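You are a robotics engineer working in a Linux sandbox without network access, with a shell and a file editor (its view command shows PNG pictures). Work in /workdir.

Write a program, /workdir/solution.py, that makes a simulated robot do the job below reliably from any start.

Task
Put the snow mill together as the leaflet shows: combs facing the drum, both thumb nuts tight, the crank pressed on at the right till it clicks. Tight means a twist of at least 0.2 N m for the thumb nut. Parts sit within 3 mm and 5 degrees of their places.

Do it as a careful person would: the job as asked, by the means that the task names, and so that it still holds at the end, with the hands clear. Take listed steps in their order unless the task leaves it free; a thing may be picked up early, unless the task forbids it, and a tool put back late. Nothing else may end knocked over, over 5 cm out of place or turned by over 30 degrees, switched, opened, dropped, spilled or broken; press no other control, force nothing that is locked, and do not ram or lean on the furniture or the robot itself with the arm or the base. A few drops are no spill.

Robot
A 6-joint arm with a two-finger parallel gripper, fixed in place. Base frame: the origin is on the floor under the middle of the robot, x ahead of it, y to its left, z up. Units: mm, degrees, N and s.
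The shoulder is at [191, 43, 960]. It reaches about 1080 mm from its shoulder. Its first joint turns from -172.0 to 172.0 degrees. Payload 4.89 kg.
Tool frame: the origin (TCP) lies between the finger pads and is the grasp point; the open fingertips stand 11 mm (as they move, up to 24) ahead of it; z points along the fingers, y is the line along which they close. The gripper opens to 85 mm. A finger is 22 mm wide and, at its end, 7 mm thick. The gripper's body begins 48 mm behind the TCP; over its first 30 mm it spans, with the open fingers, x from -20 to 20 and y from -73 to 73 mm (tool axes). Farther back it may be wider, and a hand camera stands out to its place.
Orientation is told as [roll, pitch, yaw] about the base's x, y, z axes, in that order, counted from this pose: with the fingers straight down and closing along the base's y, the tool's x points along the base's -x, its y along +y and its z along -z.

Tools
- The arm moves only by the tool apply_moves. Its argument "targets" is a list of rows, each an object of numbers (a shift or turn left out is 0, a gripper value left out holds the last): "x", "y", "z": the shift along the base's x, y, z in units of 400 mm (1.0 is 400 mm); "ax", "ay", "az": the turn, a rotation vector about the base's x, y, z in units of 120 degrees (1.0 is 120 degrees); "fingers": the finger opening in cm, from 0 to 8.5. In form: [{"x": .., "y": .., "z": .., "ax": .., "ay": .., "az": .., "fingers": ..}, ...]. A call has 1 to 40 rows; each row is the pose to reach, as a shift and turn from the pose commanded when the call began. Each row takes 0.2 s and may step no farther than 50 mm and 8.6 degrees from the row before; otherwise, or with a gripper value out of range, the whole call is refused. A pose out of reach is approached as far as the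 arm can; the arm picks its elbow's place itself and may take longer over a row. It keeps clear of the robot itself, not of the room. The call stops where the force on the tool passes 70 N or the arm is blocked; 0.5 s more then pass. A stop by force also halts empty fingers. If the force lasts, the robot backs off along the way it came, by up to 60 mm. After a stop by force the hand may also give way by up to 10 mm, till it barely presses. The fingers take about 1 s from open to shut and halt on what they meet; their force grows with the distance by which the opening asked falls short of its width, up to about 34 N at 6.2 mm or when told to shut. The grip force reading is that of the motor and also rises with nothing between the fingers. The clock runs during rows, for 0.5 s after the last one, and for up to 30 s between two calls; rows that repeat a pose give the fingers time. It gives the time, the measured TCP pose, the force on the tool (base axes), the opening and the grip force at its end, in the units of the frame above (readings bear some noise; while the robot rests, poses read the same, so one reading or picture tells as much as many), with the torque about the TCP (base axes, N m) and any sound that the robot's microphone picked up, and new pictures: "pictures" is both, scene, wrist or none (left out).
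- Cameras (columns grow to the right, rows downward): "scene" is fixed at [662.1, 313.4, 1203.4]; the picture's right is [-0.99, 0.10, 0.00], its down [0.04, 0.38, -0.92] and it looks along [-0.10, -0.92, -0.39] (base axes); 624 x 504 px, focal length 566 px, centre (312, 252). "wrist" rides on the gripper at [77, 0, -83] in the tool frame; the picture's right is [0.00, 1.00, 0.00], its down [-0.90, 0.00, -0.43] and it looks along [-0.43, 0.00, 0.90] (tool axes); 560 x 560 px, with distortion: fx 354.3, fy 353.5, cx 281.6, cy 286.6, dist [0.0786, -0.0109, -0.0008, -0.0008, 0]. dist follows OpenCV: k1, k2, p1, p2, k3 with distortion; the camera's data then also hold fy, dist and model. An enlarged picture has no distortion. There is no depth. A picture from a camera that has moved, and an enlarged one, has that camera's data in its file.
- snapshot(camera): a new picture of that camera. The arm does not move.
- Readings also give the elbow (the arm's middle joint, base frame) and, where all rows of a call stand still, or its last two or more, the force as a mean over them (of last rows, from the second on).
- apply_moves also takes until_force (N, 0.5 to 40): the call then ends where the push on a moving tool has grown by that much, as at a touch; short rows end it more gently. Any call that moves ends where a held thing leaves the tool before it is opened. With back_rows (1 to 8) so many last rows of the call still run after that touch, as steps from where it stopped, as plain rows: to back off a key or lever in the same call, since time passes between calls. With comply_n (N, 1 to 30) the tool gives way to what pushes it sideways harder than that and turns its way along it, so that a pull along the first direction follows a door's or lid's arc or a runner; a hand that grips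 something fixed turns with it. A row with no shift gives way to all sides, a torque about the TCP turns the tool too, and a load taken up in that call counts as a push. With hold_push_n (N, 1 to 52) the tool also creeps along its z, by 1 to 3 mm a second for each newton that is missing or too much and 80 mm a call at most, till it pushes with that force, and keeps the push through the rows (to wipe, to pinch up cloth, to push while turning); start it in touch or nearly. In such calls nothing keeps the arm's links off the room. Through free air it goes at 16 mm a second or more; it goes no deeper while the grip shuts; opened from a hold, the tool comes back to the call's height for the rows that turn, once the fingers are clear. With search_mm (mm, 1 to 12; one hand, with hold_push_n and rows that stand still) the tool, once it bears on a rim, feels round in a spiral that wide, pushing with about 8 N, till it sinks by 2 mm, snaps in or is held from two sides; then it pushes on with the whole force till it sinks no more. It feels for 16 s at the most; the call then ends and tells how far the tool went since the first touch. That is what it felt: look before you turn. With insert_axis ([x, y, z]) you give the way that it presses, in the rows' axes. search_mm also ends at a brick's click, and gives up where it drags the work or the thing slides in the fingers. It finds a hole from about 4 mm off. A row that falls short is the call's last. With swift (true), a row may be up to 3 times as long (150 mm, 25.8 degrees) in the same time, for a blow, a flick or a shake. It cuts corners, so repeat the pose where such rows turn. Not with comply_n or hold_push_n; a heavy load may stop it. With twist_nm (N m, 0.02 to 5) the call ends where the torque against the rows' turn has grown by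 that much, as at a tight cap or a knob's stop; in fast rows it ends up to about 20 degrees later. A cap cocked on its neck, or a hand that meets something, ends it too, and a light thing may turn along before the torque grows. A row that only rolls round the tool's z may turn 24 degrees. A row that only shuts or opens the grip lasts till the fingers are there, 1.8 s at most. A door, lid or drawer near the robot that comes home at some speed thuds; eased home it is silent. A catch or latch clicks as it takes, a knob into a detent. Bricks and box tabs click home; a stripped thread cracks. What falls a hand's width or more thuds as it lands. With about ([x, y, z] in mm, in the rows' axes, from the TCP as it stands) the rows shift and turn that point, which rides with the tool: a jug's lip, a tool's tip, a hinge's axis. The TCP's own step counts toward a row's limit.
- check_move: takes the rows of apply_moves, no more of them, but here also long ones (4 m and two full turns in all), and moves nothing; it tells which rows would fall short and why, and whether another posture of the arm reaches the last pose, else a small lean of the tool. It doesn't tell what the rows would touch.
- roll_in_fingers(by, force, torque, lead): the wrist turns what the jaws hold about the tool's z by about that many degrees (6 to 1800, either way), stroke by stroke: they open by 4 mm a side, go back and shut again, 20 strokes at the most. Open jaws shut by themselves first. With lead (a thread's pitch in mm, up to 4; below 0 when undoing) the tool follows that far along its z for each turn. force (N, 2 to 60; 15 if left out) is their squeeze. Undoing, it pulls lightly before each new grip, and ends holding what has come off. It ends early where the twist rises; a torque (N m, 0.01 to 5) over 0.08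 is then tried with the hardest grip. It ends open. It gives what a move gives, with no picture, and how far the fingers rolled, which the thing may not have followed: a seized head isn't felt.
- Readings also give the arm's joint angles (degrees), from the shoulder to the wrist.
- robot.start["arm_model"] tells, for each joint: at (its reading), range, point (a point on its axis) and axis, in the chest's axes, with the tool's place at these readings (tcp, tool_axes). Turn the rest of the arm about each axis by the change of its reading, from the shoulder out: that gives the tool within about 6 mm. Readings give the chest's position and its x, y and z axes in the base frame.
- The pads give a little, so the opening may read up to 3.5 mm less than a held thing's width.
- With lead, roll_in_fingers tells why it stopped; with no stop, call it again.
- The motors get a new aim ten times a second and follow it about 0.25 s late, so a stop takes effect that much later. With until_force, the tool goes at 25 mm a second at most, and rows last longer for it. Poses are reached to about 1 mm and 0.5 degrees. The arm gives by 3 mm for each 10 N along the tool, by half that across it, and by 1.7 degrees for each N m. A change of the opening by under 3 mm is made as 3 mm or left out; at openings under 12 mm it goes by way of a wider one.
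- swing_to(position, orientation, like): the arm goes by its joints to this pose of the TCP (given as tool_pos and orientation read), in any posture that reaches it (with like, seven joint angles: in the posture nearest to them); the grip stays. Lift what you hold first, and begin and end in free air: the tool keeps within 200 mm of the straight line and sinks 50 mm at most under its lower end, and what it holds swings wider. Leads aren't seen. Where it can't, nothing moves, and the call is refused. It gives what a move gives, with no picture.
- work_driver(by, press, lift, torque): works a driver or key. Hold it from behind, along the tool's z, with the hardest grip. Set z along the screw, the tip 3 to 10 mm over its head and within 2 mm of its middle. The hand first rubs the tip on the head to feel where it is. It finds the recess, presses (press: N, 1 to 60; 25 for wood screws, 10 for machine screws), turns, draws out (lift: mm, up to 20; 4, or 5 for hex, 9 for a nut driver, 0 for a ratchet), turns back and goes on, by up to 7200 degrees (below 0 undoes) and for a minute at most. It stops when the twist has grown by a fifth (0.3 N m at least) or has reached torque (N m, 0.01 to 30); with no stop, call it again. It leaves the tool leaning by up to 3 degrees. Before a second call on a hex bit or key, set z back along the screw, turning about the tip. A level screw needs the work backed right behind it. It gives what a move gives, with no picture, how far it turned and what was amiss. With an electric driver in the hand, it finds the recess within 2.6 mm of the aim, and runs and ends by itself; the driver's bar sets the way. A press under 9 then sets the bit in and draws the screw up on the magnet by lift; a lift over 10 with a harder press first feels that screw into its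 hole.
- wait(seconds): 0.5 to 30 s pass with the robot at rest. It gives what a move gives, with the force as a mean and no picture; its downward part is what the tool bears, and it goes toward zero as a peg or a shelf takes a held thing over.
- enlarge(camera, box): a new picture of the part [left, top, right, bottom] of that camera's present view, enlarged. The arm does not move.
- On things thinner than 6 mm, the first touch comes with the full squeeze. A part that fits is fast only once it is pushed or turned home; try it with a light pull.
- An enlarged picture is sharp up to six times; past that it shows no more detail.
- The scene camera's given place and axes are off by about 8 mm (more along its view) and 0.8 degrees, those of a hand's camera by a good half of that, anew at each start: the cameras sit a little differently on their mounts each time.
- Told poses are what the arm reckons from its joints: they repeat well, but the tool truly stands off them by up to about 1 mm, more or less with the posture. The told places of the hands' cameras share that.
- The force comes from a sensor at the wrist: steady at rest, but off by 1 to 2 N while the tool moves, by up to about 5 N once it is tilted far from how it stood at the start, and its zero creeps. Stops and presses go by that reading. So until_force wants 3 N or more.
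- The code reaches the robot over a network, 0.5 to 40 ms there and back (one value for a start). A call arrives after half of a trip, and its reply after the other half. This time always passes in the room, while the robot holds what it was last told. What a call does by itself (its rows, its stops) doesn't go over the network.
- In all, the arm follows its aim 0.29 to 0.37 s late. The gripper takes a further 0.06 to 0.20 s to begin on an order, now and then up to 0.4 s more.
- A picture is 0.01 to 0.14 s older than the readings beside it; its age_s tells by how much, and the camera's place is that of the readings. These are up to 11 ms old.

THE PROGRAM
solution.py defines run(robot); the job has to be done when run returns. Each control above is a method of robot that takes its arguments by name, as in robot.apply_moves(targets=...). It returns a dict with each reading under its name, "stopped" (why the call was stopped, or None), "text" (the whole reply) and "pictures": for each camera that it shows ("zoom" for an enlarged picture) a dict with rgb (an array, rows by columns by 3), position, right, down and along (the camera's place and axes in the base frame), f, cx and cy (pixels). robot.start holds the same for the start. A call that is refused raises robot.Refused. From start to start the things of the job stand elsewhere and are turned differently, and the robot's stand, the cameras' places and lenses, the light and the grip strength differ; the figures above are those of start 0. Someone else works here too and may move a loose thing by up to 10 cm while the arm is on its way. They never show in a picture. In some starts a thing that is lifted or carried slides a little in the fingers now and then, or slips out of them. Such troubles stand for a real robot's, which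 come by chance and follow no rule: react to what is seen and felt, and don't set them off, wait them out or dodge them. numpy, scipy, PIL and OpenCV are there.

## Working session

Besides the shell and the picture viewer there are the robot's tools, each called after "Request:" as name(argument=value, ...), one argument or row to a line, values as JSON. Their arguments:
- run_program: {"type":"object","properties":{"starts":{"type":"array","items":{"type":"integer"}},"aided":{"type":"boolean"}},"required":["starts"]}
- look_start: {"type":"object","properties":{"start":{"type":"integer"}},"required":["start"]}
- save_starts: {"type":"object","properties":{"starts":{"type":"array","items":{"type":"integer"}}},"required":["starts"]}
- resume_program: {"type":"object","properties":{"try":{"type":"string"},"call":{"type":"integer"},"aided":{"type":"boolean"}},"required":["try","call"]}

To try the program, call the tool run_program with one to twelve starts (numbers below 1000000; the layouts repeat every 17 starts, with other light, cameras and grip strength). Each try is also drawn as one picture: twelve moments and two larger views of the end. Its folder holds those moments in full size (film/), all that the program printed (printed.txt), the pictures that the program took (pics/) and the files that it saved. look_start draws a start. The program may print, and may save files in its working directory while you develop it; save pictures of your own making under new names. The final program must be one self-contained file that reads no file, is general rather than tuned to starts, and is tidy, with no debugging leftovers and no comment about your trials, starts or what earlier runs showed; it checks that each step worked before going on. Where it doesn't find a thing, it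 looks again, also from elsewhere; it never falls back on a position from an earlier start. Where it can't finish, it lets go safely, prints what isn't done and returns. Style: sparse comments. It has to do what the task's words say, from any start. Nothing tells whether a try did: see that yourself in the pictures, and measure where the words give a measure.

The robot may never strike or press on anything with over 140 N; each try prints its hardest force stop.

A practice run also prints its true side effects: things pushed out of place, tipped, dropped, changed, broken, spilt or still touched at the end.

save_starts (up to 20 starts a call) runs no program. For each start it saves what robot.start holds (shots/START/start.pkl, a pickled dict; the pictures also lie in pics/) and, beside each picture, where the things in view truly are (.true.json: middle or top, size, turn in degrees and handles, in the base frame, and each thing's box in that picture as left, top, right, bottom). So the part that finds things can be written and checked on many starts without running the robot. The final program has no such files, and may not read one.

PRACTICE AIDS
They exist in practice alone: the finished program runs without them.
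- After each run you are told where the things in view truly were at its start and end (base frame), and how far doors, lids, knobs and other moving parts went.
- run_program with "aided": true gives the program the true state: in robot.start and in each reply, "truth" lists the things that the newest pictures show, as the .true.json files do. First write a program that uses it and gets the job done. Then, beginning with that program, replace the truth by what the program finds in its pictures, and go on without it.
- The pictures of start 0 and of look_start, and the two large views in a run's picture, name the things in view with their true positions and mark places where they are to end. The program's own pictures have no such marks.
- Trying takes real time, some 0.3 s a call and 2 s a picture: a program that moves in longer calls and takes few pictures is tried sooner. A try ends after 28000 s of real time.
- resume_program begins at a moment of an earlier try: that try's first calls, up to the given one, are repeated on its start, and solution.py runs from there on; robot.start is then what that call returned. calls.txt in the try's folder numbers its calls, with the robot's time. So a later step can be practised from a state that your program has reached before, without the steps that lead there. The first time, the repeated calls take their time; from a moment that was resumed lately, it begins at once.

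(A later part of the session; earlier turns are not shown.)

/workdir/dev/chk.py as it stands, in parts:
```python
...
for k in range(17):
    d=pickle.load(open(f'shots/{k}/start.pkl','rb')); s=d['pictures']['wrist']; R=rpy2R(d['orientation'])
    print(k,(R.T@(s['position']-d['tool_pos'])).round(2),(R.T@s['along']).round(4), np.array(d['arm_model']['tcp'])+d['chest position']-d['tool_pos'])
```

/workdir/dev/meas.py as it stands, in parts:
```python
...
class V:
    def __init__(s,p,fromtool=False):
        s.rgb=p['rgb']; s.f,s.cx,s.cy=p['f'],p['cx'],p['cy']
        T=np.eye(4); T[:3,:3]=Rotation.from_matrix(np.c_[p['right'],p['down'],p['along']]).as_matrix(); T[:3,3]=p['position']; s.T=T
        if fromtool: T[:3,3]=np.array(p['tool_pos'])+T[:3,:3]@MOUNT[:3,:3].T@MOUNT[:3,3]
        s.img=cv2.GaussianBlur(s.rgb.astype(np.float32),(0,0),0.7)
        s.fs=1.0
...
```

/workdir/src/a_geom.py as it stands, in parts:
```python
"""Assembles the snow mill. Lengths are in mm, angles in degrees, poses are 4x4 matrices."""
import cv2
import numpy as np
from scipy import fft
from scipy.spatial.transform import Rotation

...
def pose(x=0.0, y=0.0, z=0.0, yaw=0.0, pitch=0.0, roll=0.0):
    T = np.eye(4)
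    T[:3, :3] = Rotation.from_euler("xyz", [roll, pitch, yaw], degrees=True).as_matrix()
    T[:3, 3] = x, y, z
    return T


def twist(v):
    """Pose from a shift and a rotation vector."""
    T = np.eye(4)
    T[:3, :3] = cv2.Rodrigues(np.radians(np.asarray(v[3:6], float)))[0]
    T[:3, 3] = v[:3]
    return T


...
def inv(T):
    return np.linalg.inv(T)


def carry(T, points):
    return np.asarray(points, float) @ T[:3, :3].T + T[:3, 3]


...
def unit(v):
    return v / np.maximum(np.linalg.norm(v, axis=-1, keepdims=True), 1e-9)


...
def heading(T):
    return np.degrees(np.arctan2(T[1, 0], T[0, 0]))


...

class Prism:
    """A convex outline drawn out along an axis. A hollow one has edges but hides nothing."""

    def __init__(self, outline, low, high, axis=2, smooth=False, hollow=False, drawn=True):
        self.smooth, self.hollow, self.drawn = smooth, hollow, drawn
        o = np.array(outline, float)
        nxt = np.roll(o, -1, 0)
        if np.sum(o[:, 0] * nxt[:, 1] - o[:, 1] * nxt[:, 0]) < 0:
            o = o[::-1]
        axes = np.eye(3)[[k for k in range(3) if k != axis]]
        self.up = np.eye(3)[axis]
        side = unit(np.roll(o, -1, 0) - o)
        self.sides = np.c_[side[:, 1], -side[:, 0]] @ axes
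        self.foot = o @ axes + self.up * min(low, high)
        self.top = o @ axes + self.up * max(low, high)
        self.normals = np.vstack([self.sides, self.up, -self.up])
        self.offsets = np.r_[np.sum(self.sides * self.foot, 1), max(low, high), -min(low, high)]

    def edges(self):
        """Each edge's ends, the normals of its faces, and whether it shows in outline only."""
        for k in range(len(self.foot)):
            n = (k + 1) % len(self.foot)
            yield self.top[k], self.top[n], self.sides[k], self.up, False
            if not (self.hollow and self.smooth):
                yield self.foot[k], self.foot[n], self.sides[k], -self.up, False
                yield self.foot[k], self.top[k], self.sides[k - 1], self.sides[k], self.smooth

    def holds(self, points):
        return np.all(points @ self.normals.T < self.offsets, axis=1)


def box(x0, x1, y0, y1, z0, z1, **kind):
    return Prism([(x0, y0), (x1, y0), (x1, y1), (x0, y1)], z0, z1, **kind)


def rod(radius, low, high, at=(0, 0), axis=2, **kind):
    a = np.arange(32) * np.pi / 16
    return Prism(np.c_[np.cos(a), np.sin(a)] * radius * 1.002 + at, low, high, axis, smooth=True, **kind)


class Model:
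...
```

View /workdir/v/t.png

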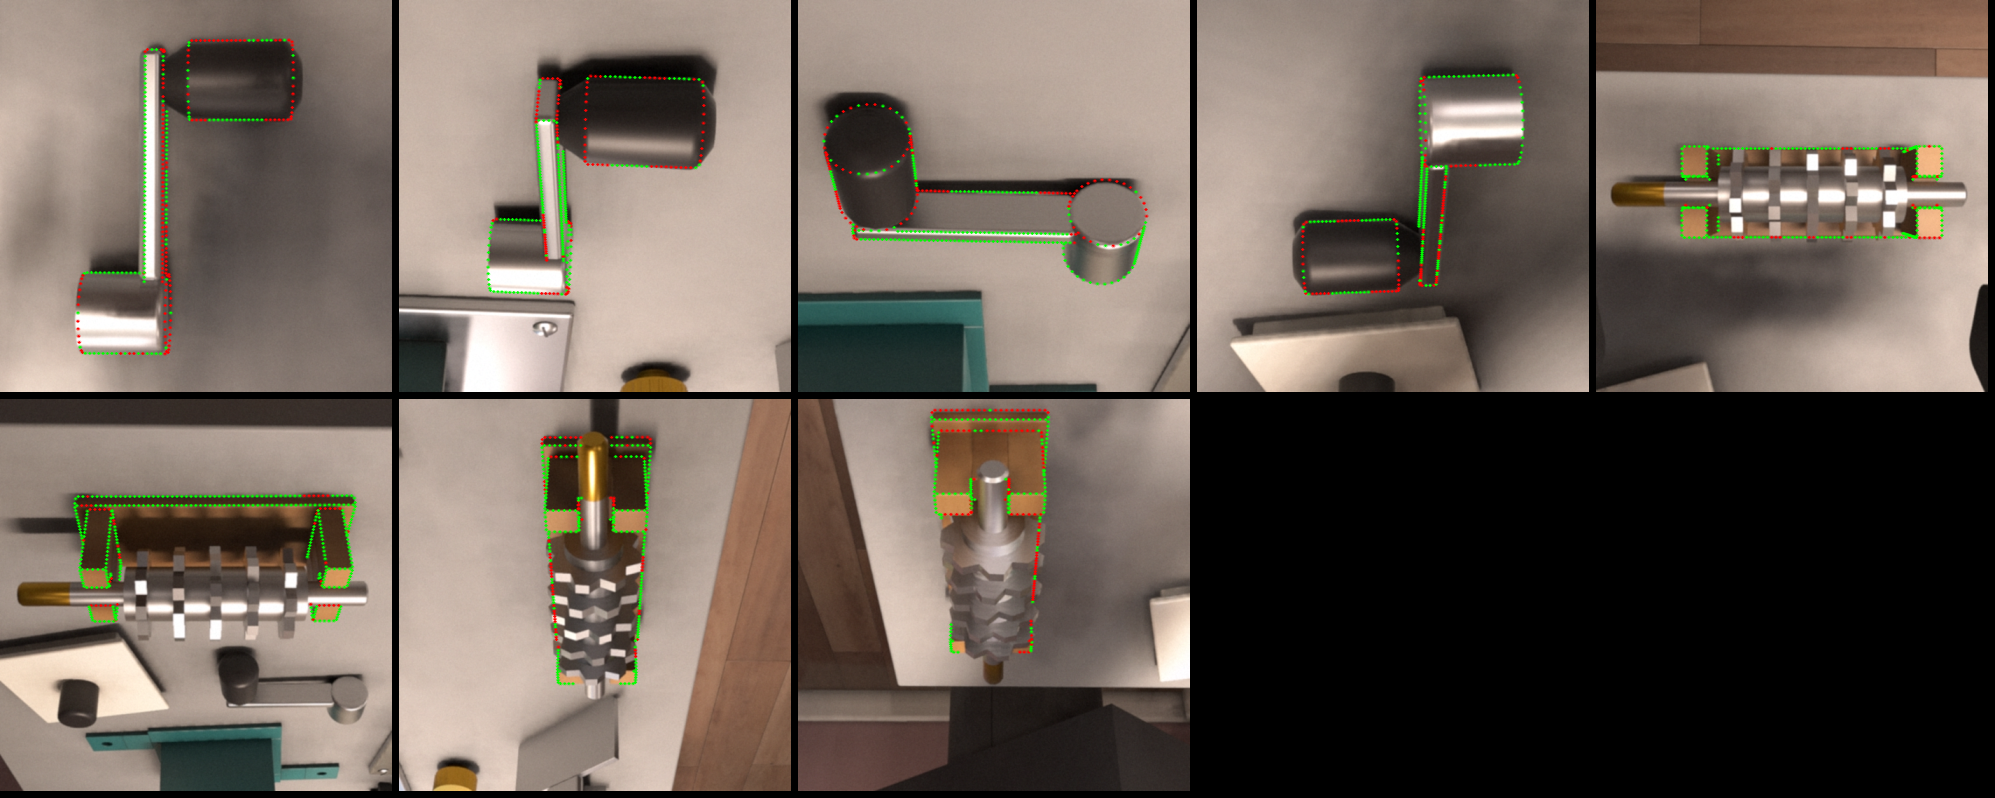

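View /workdir/v/t2.png

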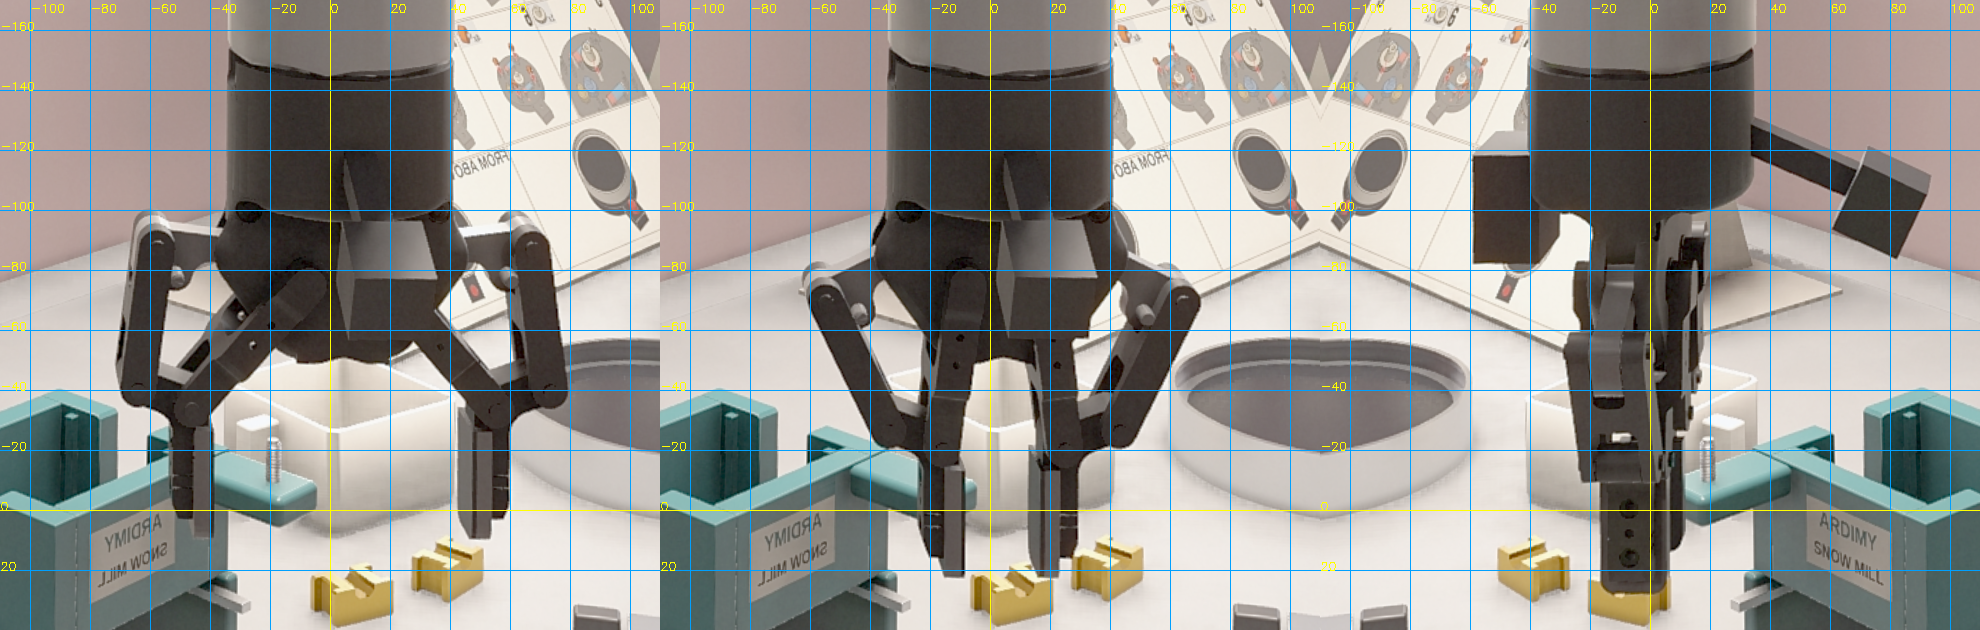

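```bash
cd /workdir; python3 - <<'E'
s=open('src/a_geom.py').read()
s=s.replace("from scipy import fft\n","from scipy import ndimage\n")
s=s[:s.index("class Prism:")]+'''class Prism:
    """A convex outline drawn out along an axis. A hollow one has edges but hides nothing."""

    def __init__(self, outline, low, high, axis=2, smooth=False, hollow=False, weight=1.0):
        self.smooth, self.hollow, self.weight = smooth, hollow, weight
        o = np.array(outline, float)
        after = np.roll(o, -1, 0)
        if np.sum(o[:, 0] * after[:, 1] - o[:, 1] * after[:, 0]) < 0:
            o = o[::-1]
        axes = np.delete(np.eye(3), axis, 0)
        side = unit(np.roll(o, -1, 0) - o)
        low, high = sorted((low, high))
        self.up = np.eye(3)[axis]
        self.sides = np.c_[side[:, 1], -side[:, 0]] @ axes
        self.foot, self.top = o @ axes + self.up * low, o @ axes + self.up * high
        self.corners = np.vstack([self.foot, self.top])
        self.normals = np.vstack([self.sides, self.up, -self.up])
        self.offsets = np.r_[np.sum(self.sides * self.foot, 1), high, -low]

    def edges(self):
        """Each edge's ends, the normals of its faces, and whether it shows in outline only."""
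        for k in range(len(self.foot)):
            yield self.top[k], self.top[(k + 1) % len(self.foot)], self.sides[k], self.up, False
            if not self.hollow:
                yield self.foot[k], self.foot[(k + 1) % len(self.foot)], self.sides[k], -self.up, False
                yield self.foot[k], self.top[k], self.sides[k - 1], self.sides[k], self.smooth

    def distance(self, points):
        """A lower bound of each point's distance, negative inside."""
        return np.max(points @ self.normals.T - self.offsets, axis=1)


def box(x0, x1, y0, y1, z0, z1, **kind):
    return Prism([(x0, y0), (x1, y0), (x1, y1), (x0, y1)], z0, z1, **kind)


def rod(radius, low, high, at=(0, 0), axis=2, **kind):
    a = np.arange(24) * np.pi / 12
    return Prism(np.c_[np.cos(a), np.sin(a)] * radius * 1.005 + at, low, high, axis, smooth=True, **kind)


def bevelled(x0, x1, y0, y1, c):
    return [(x0 + c, y0), (x1 - c, y0), (x1, y0 + c), (x1, y1 - c),
            (x1 - c, y1), (x0 + c, y1), (x0, y1 - c), (x0, y0 + c)]


class Model:
    """A union of prisms, with points sampled along its edges."""

    def __init__(self, prisms, step=2.0):
        self.solids = [p for p in prisms if not p.hollow]
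        self.corners = np.vstack([p.corners for p in prisms])
        self.middle = (self.corners.min(0) + self.corners.max(0)) / 2
        self.radius = np.linalg.norm(self.corners - self.middle, axis=1).max()
        rows = []
        for prism in prisms:
            for a, b, n1, n2, soft in prism.edges():
                length = np.linalg.norm(b - a)
                count = max(1, int(length / step))
                at = (np.arange(count)[:, None] + 0.5) / count
                rest = np.r_[(b - a) / length, n1, n2, soft, prism.hollow, prism.weight * length / count]
                rows.append(np.c_[a + at * (b - a), np.tile(rest, (count, 1))])
        rows = np.vstack(rows)
        self.frame = np.vstack([rows[:, :3], self.corners])
        p, n1, n2 = rows[:, 0:3], rows[:, 6:9], rows[:, 9:12]
        filled = sum(self.distance(p + 0.2 * unit(d)) < 0 for d in (n1 - n2, n2 - n1, n1 + n2))
        rows = rows[((filled % 2 == 0) | (rows[:, 13] > 0)) & (rows[:, 14] > 0)]
        self.points, self.tangents, self.n1, self.n2 = (rows[:, k:k + 3] for k in (0, 3, 6, 9))
        self.soft, self.weights = rows[:, 12] > 0, rows[:, 14]

    def distance(self, points):
        return np.min([s.distance(points) for s in self.solids], axis=0)

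    def hides(self, points, eye, slack=-0.12):
        """Which points are hidden from the eye, both in the model's frame."""
        hidden = np.zeros(len(points), bool)
        rays, reach = unit(eye - points), np.linalg.norm(eye - points, axis=1)
        for s in self.solids:
            rate = rays @ s.normals.T
            t = (s.offsets + slack - points @ s.normals.T) / np.where(np.abs(rate) < 1e-9, 1e-9, rate)
            enter = np.where(rate <= -1e-9, t, 0).max(1)
            leave = np.where(rate > -1e-9, t, np.inf).min(1)
            hidden |= np.maximum(enter, 0) < np.minimum(leave, reach)
        return hidden

    def showing(self, eye):
        """Indices of the edge points that the eye sees."""
        rays = unit(eye - self.points)
        a, b = np.sum(rays * self.n1, 1), np.sum(rays * self.n2, 1)
        index = np.flatnonzero(np.where(self.soft, a * b <= 0, np.maximum(a, b) > 0))
        return index[~self.hides(self.points[index], eye)]
'''
s=s.replace("import cv2\n","import functools\nimport itertools\n\nimport cv2\n")
open('src/a_geom.py','w').write(s)
E
cat > src/b_models.py <<'E'


# ---------------------------------------------------------------- the kit
# Each part is drawn as it sits in the mill: x to the right, y to the back, z up.

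SIDES = (1, -1)
STUD = np.array([38.2, 78.4])


def mill_shape():
    parts = [box(-74, 74, -94, 63.8, 0, 5.8, weight=0.5), box(-46.7, 46.7, 44.7, 49.5, 5.8, 72, weight=0.5)]
    for s in SIDES:
        parts += [box(-40.2, 40.2, s * 34, s * 46, 70.7, 120), box(s * 40.2, s * 52.1, -46, 46, 70.7, 84),
                  box(s * 46.7, s * 53.7, -49.5, 49.5, 5.8, 72, weight=0.5),
                  box(s * 25.8, s * 50.7, s * 46, s * 90.5, 109.3, 120, weight=0.4),
                  rod(2.95, 120, 134.6, s * STUD), box(s * 41, s * 46, -62.1, 44.7, 60.7, 66.4, weight=0.5)]
        for t in SIDES:
            parts += [box(s * 40.2, s * 52.1, t * 12.7, t * 46, 84, 120),
                      box(s * 36.2, s * 40.2, t * 24.6, t * 28.4, 70.7, 116.9, weight=0.3)]
    return Model(parts, 2.5)


def block_shape(height, groove_up):
    """A bearing or a keeper: an H that straddles the wall, with a groove for the shaft."""
    def level(outline):
        return [(y, z if groove_up else height - z) for y, z in outline]

    def wing(t, y):
        return [(t * 5.4, 0), (t * (y - 1), 0), (t * y, 1), (t * y, height - 1),
                (t * (y - 1), height), (t * 5.4, height)]

    floor = height - (5.25 if groove_up else 4.3)
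    parts = [Prism(level([(-2.7, 0), (2.7, 0), (2.7, floor), (-2.7, floor)]), -9.6, 9.6, 0)]
    for t in SIDES:
        parts += [Prism(level([(t * 2.7, 0), (t * 5.4, 0), (t * 5.4, floor + 2.6), (t * 2.7, floor)]), -9.6, 9.6, 0),
                  Prism(wing(t, 12.1), -6.6, 6.6, 0)]
        parts += [Prism(wing(t, 16), s * 6.6, s * 9.6, 0) for s in SIDES]
    return Model(parts, 1.0)


def comb_shape():
    tooth = [(2, 0), (17, 0), (17, 19.9), (2, 35.9)]
    return Model([box(-39.5, 39.5, -2, 2, 0, 41), box(-12, 12, -2, 2, 41, 59.9)]
                 + [Prism(tooth, x - 2, x + 2, 0) for x in (-21, -7, 7, 21)], 1.5)


def hopper_shape():
    parts = []
    for s in SIDES:
        parts += [box(-39, 39, s * 36.3, s * 39, 3.4, 49.7), box(s * 36.3, s * 39, -36.3, 36.3, 3.4, 49.7),
                  box(s * 36.3, s * 56.2, -46, 46, 0, 3.4), box(-36.3, 36.3, s * 36.3, s * 46, 0, 3.4),
                  box(s * 25.1, s * 51.2, s * 46, s * 91.3, 0, 3.4), rod(4, 0, 3.4, s * STUD, hollow=True)]
    return Model(parts, 2.5)


def drum_shape():
    return Model([rod(5, -59.4, 77.3, axis=0), rod(11, -35.5, 35.5, axis=0)]
                 + [rod(16.5, x - 2, x + 2, axis=0, weight=0.15) for x in (-28, -14, 0, 14, 28)], 1.5)


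def rest_shape():
    parts = [box(-56, 56, -20, 20, 0, 5)]
    for s in SIDES:
        parts += [box(s * 41.3, s * 51.1, -6.2, 6.2, 5, 28)]
        parts += [box(s * 41.3, s * 51.1, t * 6.2, t * 18, 5, 35) for t in SIDES]
    return Model(parts)


MILL = mill_shape()
BEARING = block_shape(16.0, True)
KEEPER = block_shape(19.4, False)
COMB = comb_shape()
HOPPER = hopper_shape()
DRUM = drum_shape()
REST = rest_shape()
DRAWER = Model([Prism(bevelled(-44, 44, -44, 44, 4), 0, 51.6, smooth=True),
                Prism(bevelled(-41.2, 41.2, -41.2, 41.2, 3), 0, 51.6, hollow=True),
                box(-6, 6, -63.6, -44, 13.3, 44.8, weight=0.6)], 2.5)
SCREEN = Model([box(-44.4, 44.4, -44.4, 44.4, 0, 2.7), box(-19.9, 19.9, -54.5, -44.4, 0, 2.7),
                box(-5.6, 5.6, -68.5, -48.6, 0, 21.7, weight=0.5)], 2.5)
NUT = Model([rod(13.6, 5.8, 19), rod(8, 0, 5.8, weight=0), rod(3.3, 0, 19, hollow=True, weight=2)], 1.0)
LID = Model([box(-41, 41, -41, 41, 8.4, 11), box(-35, 35, -35, 35, 0, 8.4, weight=0.3),
             rod(10.8, 11, 31.5, weight=0.5)], 2.5)
CRANK = Model([rod(11, 0, 23, axis=0), box(17.1, 22.1, 0, 71.8, -6.8, 6.8),
               rod(10.9, 29, 56.5, (64.3, 0), 0, weight=0.6), rod(7, 22.1, 59.5, (64.3, 0), 0, weight=0)], 1.5)


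def fingertip(width):
    """How far the fingertips stand ahead of the TCP at this opening."""
    return np.sqrt(57.15 ** 2 - (width / 2 - 5.25) ** 2) - 32.9


@functools.lru_cache(maxsize=None)
def gripper_shape(width):
    y, tip = width / 2, fingertip(width)
    elbow = (58 + 0.14 * width, -68 - 0.27 * width)
    pad = [(-11, tip - 37.5), (11, tip - 37.5), (11, tip - 2.7), (8.5, tip), (-8.5, tip), (-11, tip - 2.7)]
    parts = [box(-20, 20, -42, 42, -100, -48, weight=0), rod(39, -200, -100, weight=0),
             box(-58, -30, -15, 15, -126, -81, weight=0),
             Prism([(38, -135), (98, -116), (88, -82), (64, -93), (38, -118)], -15, 15, 1, weight=0)]
    for s in SIDES:
        link = [(y - 1, tip - 37.5), (y + 16, tip - 36), (y + 33, tip - 46), (elbow[0] + 6, elbow[1]),
                (elbow[0], elbow[1] - 8), (8, -80)]
        parts += [Prism(pad, s * y, s * (y + 6.6), 1),
                  box(-8, 8, s * (y + 6.6), s * (y + 13.5), tip - 38, tip - 6.5, weight=0),
                  Prism([(s * a, b) for a, b in link], -19.5, 19.5, 0, weight=0)]
    return Model(parts, 3.0)


def gripper(width):
    return gripper_shape(round(float(width) * 5) / 5)
E
cat > src/c_vision.py <<'E'


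# ---------------------------------------------------------------- vision

class View:
    """An undistorted picture, with the camera's pose and, for the hand camera, the tool's."""

    def __init__(self, picture, camera, tool=None, width=None):
        self.rgb = np.ascontiguousarray(picture["rgb"])
        self.f, self.centre = picture["f"], np.array([picture["cx"], picture["cy"]]) - 0.5
        self.camera, self.tool, self.width = camera, tool, width
        self.size = np.array(self.rgb.shape[1::-1])
        self.image = cv2.GaussianBlur(self.rgb.astype(np.float32), (0, 0), 0.8)
        steps = np.linalg.norm(np.diff(self.image, axis=1), axis=2)
        self.grain = max(0.6, float(np.median(steps[steps > 0.05])))

    def project(self, local):
        return local[..., :2] / np.maximum(local[..., 2:], 1.0) * self.f + self.centre

    def pixel(self, points):
        return self.project(carry(inv(self.camera), points))

    def inside(self, pixels, border=4):
        return np.all((pixels >= border) & (pixels < self.size - border - 1), axis=-1)

    def hand(self):
        return [] if self.tool is None else [(gripper(self.width), self.tool)]

    def mask(self, things):
        """The pixels that these (model, pose) pairs cover."""
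        mask = np.zeros(self.rgb.shape[:2], np.uint8)
        for model, T in things:
            for solid in model.solids:
                local = carry(inv(self.camera) @ T, solid.corners)
                if local[:, 2].min() > 8:
                    cv2.fillConvexPoly(mask, cv2.convexHull(np.int32(self.project(local).round())), 1)
        return mask

    @functools.lru_cache(maxsize=6)
    def field(self, blur):
        return direction_field(self.image, 2.5 * self.grain, blur)

    def nearest_edges(self, pixels, normals, radius):
        """For each pixel, the offset along its normal to the likeliest edge, and that edge's weight."""
        stride = 0.5 if radius < 8 else 1.0
        offsets = np.arange(-radius - 2, radius + 2.01, stride)
        along = normals[:, ::-1] * [-1, 1]
        at = (pixels[:, None, None] + offsets[:, None, None] * normals[:, None, None]
              + np.arange(-2, 3)[:, None] * along[:, None, None]).reshape(len(pixels), -1, 2)
        strip = cv2.remap(self.image, at.astype(np.float32), None, cv2.INTER_LINEAR, borderMode=cv2.BORDER_REPLICATE)
        strip = strip.reshape(len(pixels), len(offsets), 5, 3).mean(2)
        slope = np.linalg.norm(strip[:, 2:] - strip[:, :-2], axis=2) / (2 * stride)
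        left, mid, right, offsets = slope[:, :-2], slope[:, 1:-1], slope[:, 2:], offsets[2:-2]
        strength = mid / (mid + 5 * self.grain) * ((mid > left) & (mid >= right) & (mid > 1.6 * self.grain))
        best = np.arange(len(pixels)), np.argmax(strength * np.exp(-1.4 * (offsets / radius) ** 2), axis=1)
        bend = np.minimum(left[best] - 2 * mid[best] + right[best], -1e-6)
        return offsets[best[1]] + np.clip(0.5 * (left - right)[best] / bend, -1, 1) * stride, strength[best]


def direction_field(image, floor, blur):
    """Edge directions as doubled-angle vectors, near 1 long on any clear edge."""
    gx, gy = (cv2.Sobel(image, cv2.CV_32F, k, 1 - k, scale=0.125) for k in (1, 0))
    xx, yy, xy = (cv2.transform(a * b, np.ones((1, 3))) for a, b in ((gx, gx), (gy, gy), (gx, gy)))
    return cv2.GaussianBlur(np.dstack([xx - yy, 2 * xy]) / (xx + yy + floor ** 2)[..., None], (0, 0), blur)


class Outline:
    """The edges of a model that a view should show, given the things that may hide them."""

    def __init__(self, view, model, T, others=(), hand=True):
        eye = view.camera[:3, 3]
        index = model.showing(carry(inv(T), eye))
        world = carry(T, model.points[index])
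        keep = view.inside(view.pixel(world))
        keep &= np.abs(np.sum(unit(eye - world) * (model.tangents[index] @ T[:3, :3].T), 1)) < 0.97
        for other, O in list(others) + (view.hand() if hand else []):
            keep[keep] = ~other.hides(carry(inv(O), world[keep]), carry(inv(O), eye), slack=0.2)
        index = index[keep]
        self.view, self.points = view, model.points[index]
        self.tangents, self.weights = model.tangents[index], model.weights[index]
        self.scale = view.f / np.linalg.norm(carry(T, model.middle) - eye)

    def project(self, local, pick=slice(None)):
        """Pixels and edge normals for one model-to-camera transform, or for a stack of them."""
        turn, shift = np.swapaxes(local[..., :3, :3], -1, -2), local[..., None, :3, 3]
        pixels = self.view.project(self.points[pick] @ turn + shift)
        ahead = self.view.project((self.points[pick] + 0.1 * self.tangents[pick]) @ turn + shift)
        return pixels, unit(ahead - pixels)[..., ::-1] * [-1, 1]

    def match(self, poses, blur):
        """Weighted sum of the edge evidence for each of a stack of poses."""
        pick = slice(None, None, 1 + len(self.points) // 160)
        pixels, n = self.project(inv(self.view.camera) @ poses, pick)
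        col, row = np.moveaxis(np.clip(pixels.round().astype(int), 0, self.view.size - 1), -1, 0)
        field = self.view.field(max(0.7, round(blur * self.scale * 2) / 2))[row, col]
        evidence = field[..., 0] * (n[..., 0] ** 2 - n[..., 1] ** 2) + field[..., 1] * 2 * n[..., 0] * n[..., 1]
        return evidence @ self.weights[pick] * pick.step


def grid(*axes):
    """Twists on a grid; each axis is (index, reach, step)."""
    twists = np.zeros((1, 6))
    for index, reach, step in axes:
        values = np.arange(-round(reach / step), round(reach / step) + 1) * step
        twists = (twists[:, None] + values[:, None] * np.eye(6)[index]).reshape(-1, 6)
    stack = np.tile(np.eye(4), (len(twists), 1, 1))
    stack[:, :3, :3] = Rotation.from_rotvec(twists[:, 3:], degrees=True).as_matrix()
    stack[:, :3, 3] = twists[:, :3]
    return stack


def best_match(views, model, T, poses, others=(), blur=0.5):
    """The pose near T that the pictures bear out best, and its score."""
    outlines = [o for o in (Outline(v, model, T, others) for v in views) if len(o.points)]
    if not outlines:
        return T, 0.0
    scores = sum(o.match(poses, blur) for o in outlines) / sum(o.weights.sum() for o in outlines)
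    return poses[np.argmax(scores)], float(scores.max())


def adjust(outlines, place, sigma, reaches):
    """Robust least squares on edge distances. place(x) gives each outline's model-to-camera transform."""
    sigma = np.maximum(np.array(sigma, float), 1e-4)
    x, support = np.zeros(len(sigma)), 0.0
    live = [k for k, o in enumerate(outlines) if len(o.points)]
    for reach in reaches if live else ():
        now, nudged = place(x), [place(x + 0.01 * e) for e in np.eye(len(x))]
        rows = []
        for k in live:
            o = outlines[k]
            pixels, normals = o.project(now[k])
            radius = int(reach * o.scale + 2)
            miss, strength = o.view.nearest_edges(pixels, normals, radius)
            moved = o.project(np.array([n[k] for n in nudged]))[0]
            slopes = np.sum((moved - pixels) * normals, 2).T / 0.01
            noise = np.full(len(miss), 0.5 + 0.08 * o.scale)
            rows.append(np.c_[miss, strength, o.weights, noise, np.full(len(miss), radius), slopes])
        rows = np.vstack(rows)
        (miss, strength, length, noise, radius), J = rows[:, :5].T, rows[:, 5:]
        step = np.zeros(len(x))
        for k in range(7):
            error = miss - J @ step
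            w = strength * length / 6 / noise ** 2 / (1 + (error / np.maximum(noise, radius / (1.5 + k))) ** 2) ** 2
            step = np.linalg.solve(J.T @ (J * w[:, None]) + np.diag(sigma ** -2), J.T @ (w * miss) - x / sigma ** 2)
        x = x + step
        support = np.sum(length * ((np.abs(miss - J @ step) < 1.5 * noise) & (strength > 0))) / length.sum()
    return x, float(support)


def refine(views, model, T, sigma, others=(), reaches=(1.5, 0.8, 0.4, 0.2), axes=None):
    """Fits a model's pose. sigma gives its freedom along and about the axes (default: level, at its middle)."""
    if axes is None:
        axes = pose(*carry(T, model.middle))
    rest = inv(axes) @ T
    outlines = [Outline(v, model, T, others) for v in views]
    eyes = [inv(v.camera) @ axes for v in views]
    x, support = adjust(outlines, lambda x: [e @ twist(x) @ rest for e in eyes], sigma, reaches)
    return axes @ twist(x) @ rest, support


class TableMap:
    """Pictures laid onto level planes over a patch of the table, for finding shapes at any place and turn."""

    STEP, BINS, MARGIN = 2.0, 12, 60

    def __init__(self, views, origin, xs, ys, others=()):
        self.views, self.origin, self.corner = views, origin, np.array([xs[0], ys[0]])
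        self.fine = np.stack(np.meshgrid(np.arange(*xs, self.STEP / 2), np.arange(*ys, self.STEP / 2)), -1)
        self.clear = [1 - cv2.dilate(v.mask(list(others) + v.hand()), np.ones((7, 7))) for v in views]
        self.levels = {}

    def laid(self, height):
        """Each picture on the plane at this height, with a mask of where it shows that plane."""
        for view, clear in zip(self.views, self.clear):
            A = inv(view.camera) @ self.origin @ pose(*self.corner, height)
            K = np.array([[view.f, 0, view.centre[0]], [0, view.f, view.centre[1]], [0, 0, 1]])
            H = K @ np.c_[A[:3, :2] * self.STEP / 2, A[:3, 3]]
            size, flags = self.fine.shape[1::-1], cv2.WARP_INVERSE_MAP | cv2.INTER_LINEAR
            seen = cv2.erode(cv2.warpPerspective(clear, H, size, flags=flags), np.ones((5, 5)))
            yield view, cv2.warpPerspective(view.image, H, size, flags=flags), seen.astype(np.float32)

    def level(self, height):
        if height not in self.levels:
            total, count = 0.0, 0.35
            for view, image, seen in self.laid(height):
                total = total + direction_field(image, 3.5 * view.grain, 0.8)[::2, ::2] * seen[::2, ::2, None]
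                count = count + seen[::2, ::2]
            field = np.pad(total / count[..., None], ((self.MARGIN,) * 2,) * 2 + ((0, 0),))
            angles = np.arange(self.BINS) * 2 * np.pi / self.BINS
            self.levels[height] = [np.int8(field @ np.float32([np.cos(a), np.sin(a)]) * 100) for a in angles]
        return self.levels[height]

    def find(self, model, lying, period, count):
        """The likeliest poses of a model that lies as given and looks the same after each period of turn."""
        index = model.showing(carry(inv(lying), [0.3, 0.2, 3000]))
        points, along = carry(lying, model.points[index]), model.tangents[index] @ lying[:3, :3].T
        share = np.cumsum(model.weights[index] * (np.hypot(*along[:, :2].T) > 0.6))
        pick = np.searchsorted(share, (np.arange(90) + 0.5) / 90 * share[-1])
        points, along = points[pick], along[pick]
        centre = carry(lying, model.middle) * [1, 1, 0]
        planes = [self.level(int(round(z / 4)) * 4) for z in points[:, 2]]
        rows, cols = np.array(planes[0][0].shape) - 2 * self.MARGIN
        best, turn = np.full((rows, cols), -30000, np.int16), np.zeros((rows, cols), np.float32)
        for yaw in np.linspace(0, period, int(np.ceil(period / np.clip(170 / model.radius, 2.5, 8))), endpoint=False):
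            cells = np.int32(np.round(carry(pose(yaw=yaw), points - centre)[:, :2] / self.STEP)) + self.MARGIN
            bins = np.round((np.degrees(np.arctan2(along[:, 1], along[:, 0])) + yaw + 90) / 180 * self.BINS)
            score = np.zeros((rows, cols), np.int16)
            for plane, (c, r), b in zip(planes, cells, np.int32(bins) % self.BINS):
                score += plane[b][r:r + rows, c:c + cols]
            turn[score > best] = yaw
            best = np.maximum(best, score)
        peaks = np.argwhere((best == ndimage.maximum_filter(best, 9)) & (best > 900))
        peaks = sorted(map(tuple, peaks), key=lambda p: -best[p])[:count]
        return [self.origin @ pose(*(self.corner + self.STEP * np.array(p[::-1])), 0, turn[p]) @ pose(*-centre) @ lying
                for p in peaks]


def teal(rgb):
    hue, saturation, value = np.moveaxis(cv2.cvtColor(cv2.GaussianBlur(rgb, (0, 0), 1), cv2.COLOR_RGB2HSV), -1, 0)
    return (hue > 76) & (hue < 100) & (saturation > 75) & (value > 14)
E
cat > dev/common.py <<'E'
import sys,pickle,json,time,glob
def load(files='abc'):
    g={}
    exec(compile(''.join(open(f).read() for f in sorted(glob.glob('/workdir/src/[%s]_*.py'%files))),'sol','exec'),g); return g
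E
cat > dev/t1.py <<'E'
from common import *
globals().update(load())
from PIL import Image
np.set_printoptions(suppress=True,linewidth=170,precision=1)
def camT(p):
    T=np.eye(4); T[:3,:3]=Rotation.from_matrix(np.c_[p['right'],p['down'],p['along']]).as_matrix(); T[:3,3]=p['position']; return T
out={}; ims=[]
for s in range(17):
    d=pickle.load(open(f'/workdir/shots/{s}/start.pkl','rb')); p=d['pictures']['scene']; v=View(p,camT(p))
    m=teal(v.rgb); m=cv2.morphologyEx(np.uint8(m),cv2.MORPH_OPEN,np.ones((5,5)))
    n,lab,st,cen=cv2.connectedComponentsWithStats(m)
    L=[]
    for k in range(1,n):
        r=v.camera[:3,:3]@np.r_[(cen[k]-v.centre)/v.f,1]; t=(805-v.camera[2,3])/r[2]
        if t>0: L.append((st[k,4]*(t/v.f)**2,v.camera[:3,3]+t*r))
    L.sort(key=lambda a:-a[0])
    c=[l for l in L if np.hypot(*l[1][:2])<1100][0][1]
    t=time.time(); tm=TableMap([v],pose(c[0],c[1],740),(-150,150),(-150,150)); C=tm.find(MILL,np.eye(4),180,4)
    R=[]
    for T in C:
        for f in (0,180):
            T1=T@pose(yaw=f); T1,sc=best_match([v],MILL,T1,T1@grid((0,6,2),(1,6,2),(2,8,4),(5,3,1.5)),blur=1.5); T1,su=refine([v],MILL,T1,[5,5,5,.1,.1,3],reaches=(3,2,1)); R.append((su,T1))
    su,T=max(R,key=lambda a:a[0]); out[s]=T
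    print(s,[(int(a),b[:2].round()) for a,b in L[:3]],round(su,2),T[:3,3],round(heading(T),1),round(time.time()-t,1))
pickle.dump(out,open('mills.pkl','wb'))
E
cd dev; python3 t1.py
```

```text
0 [(18940, array([ 581., -597.]))] 0.87 [ 586.6 -575.4  744. ] -135.3 0.7
1 [(21919, array([ 365., -695.])), (688, array([  879., -1472.])), (195, array([  959., -1541.]))] 0.6 [ 379.  -666.2  746.1] -133.1 0.4
2 [(6838, array([ 563., -587.])), (6186, array([ 288., -782.])), (1538, array([ 599., -504.]))] 0.81 [ 507.9 -556.2  742.5] -135.3 0.6
3 [(14053, array([ 535., -569.])), (430, array([ 497., -513.]))] 0.77 [ 523.1 -572.7  733.1] -135.0 0.5
4 [(19054, array([ 551., -686.]))] 0.82 [ 558.2 -685.1  729.4] -134.6 0.7
5 [(15873, array([ 477., -552.]))] 0.81 [ 465.3 -566.4  724. ] -135.0 0.6
6 [(19436, array([ 568., -447.]))] 0.88 [ 588.9 -440.6  723.2] -134.7 0.6
7 [(10192, array([ 526., -680.])), (5504, array([ 407., -821.])), (513, array([ 640., -586.]))] 0.85 [ 523.2 -649.6  742.6] -134.9 0.6
8 [(14285, array([ 512., -693.])), (932, array([ 474., -620.]))] 0.78 [ 510.1 -664.9  747. ] -135.0 0.6
9 [(17367, array([ 314., -582.])), (13728, array([-1699., -2180.])), (3346, array([  20., -238.]))] 0.85 [ 308.1 -581.1  725.6] -134.8 0.6
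10 [(708233, array([20820.,  8137.])), (9364, array([3158.,  853.])), (4535, array([ 630., -641.]))] 0.87 [ 548.7 -614.5  736.1] -134.2 0.4
11 [(18109, array([ 512., -526.]))] 0.88 [ 518.8 -504.9  736.8] -134.4 0.6
12 [(14766, array([ 680., -556.])), (122, array([ 656., -491.])), (91, array([ 615., -501.]))] 0.77 [ 670.8 -566.   725.5] -134.8 0.6
13 [(6127, array([ 651., -551.])), (4792, array([ 387., -699.]))] 0.82 [ 584.3 -534.8  740. ] -135.3 0.6
14 [(17664, array([ 516., -580.]))] 0.83 [ 519.1 -573.5  732.2] -135.2 0.5
15 [(6463, array([ 328., -674.])), (5660, array([ 198., -406.])), (678, array([ 414., -725.]))] 0.85 [ 346.  -599.4  741.5] 134.9 0.5
16 [(17532, array([ 456., -603.]))] 0.84 [ 460.1 -576.3  737.4] -134.7 0.5
```

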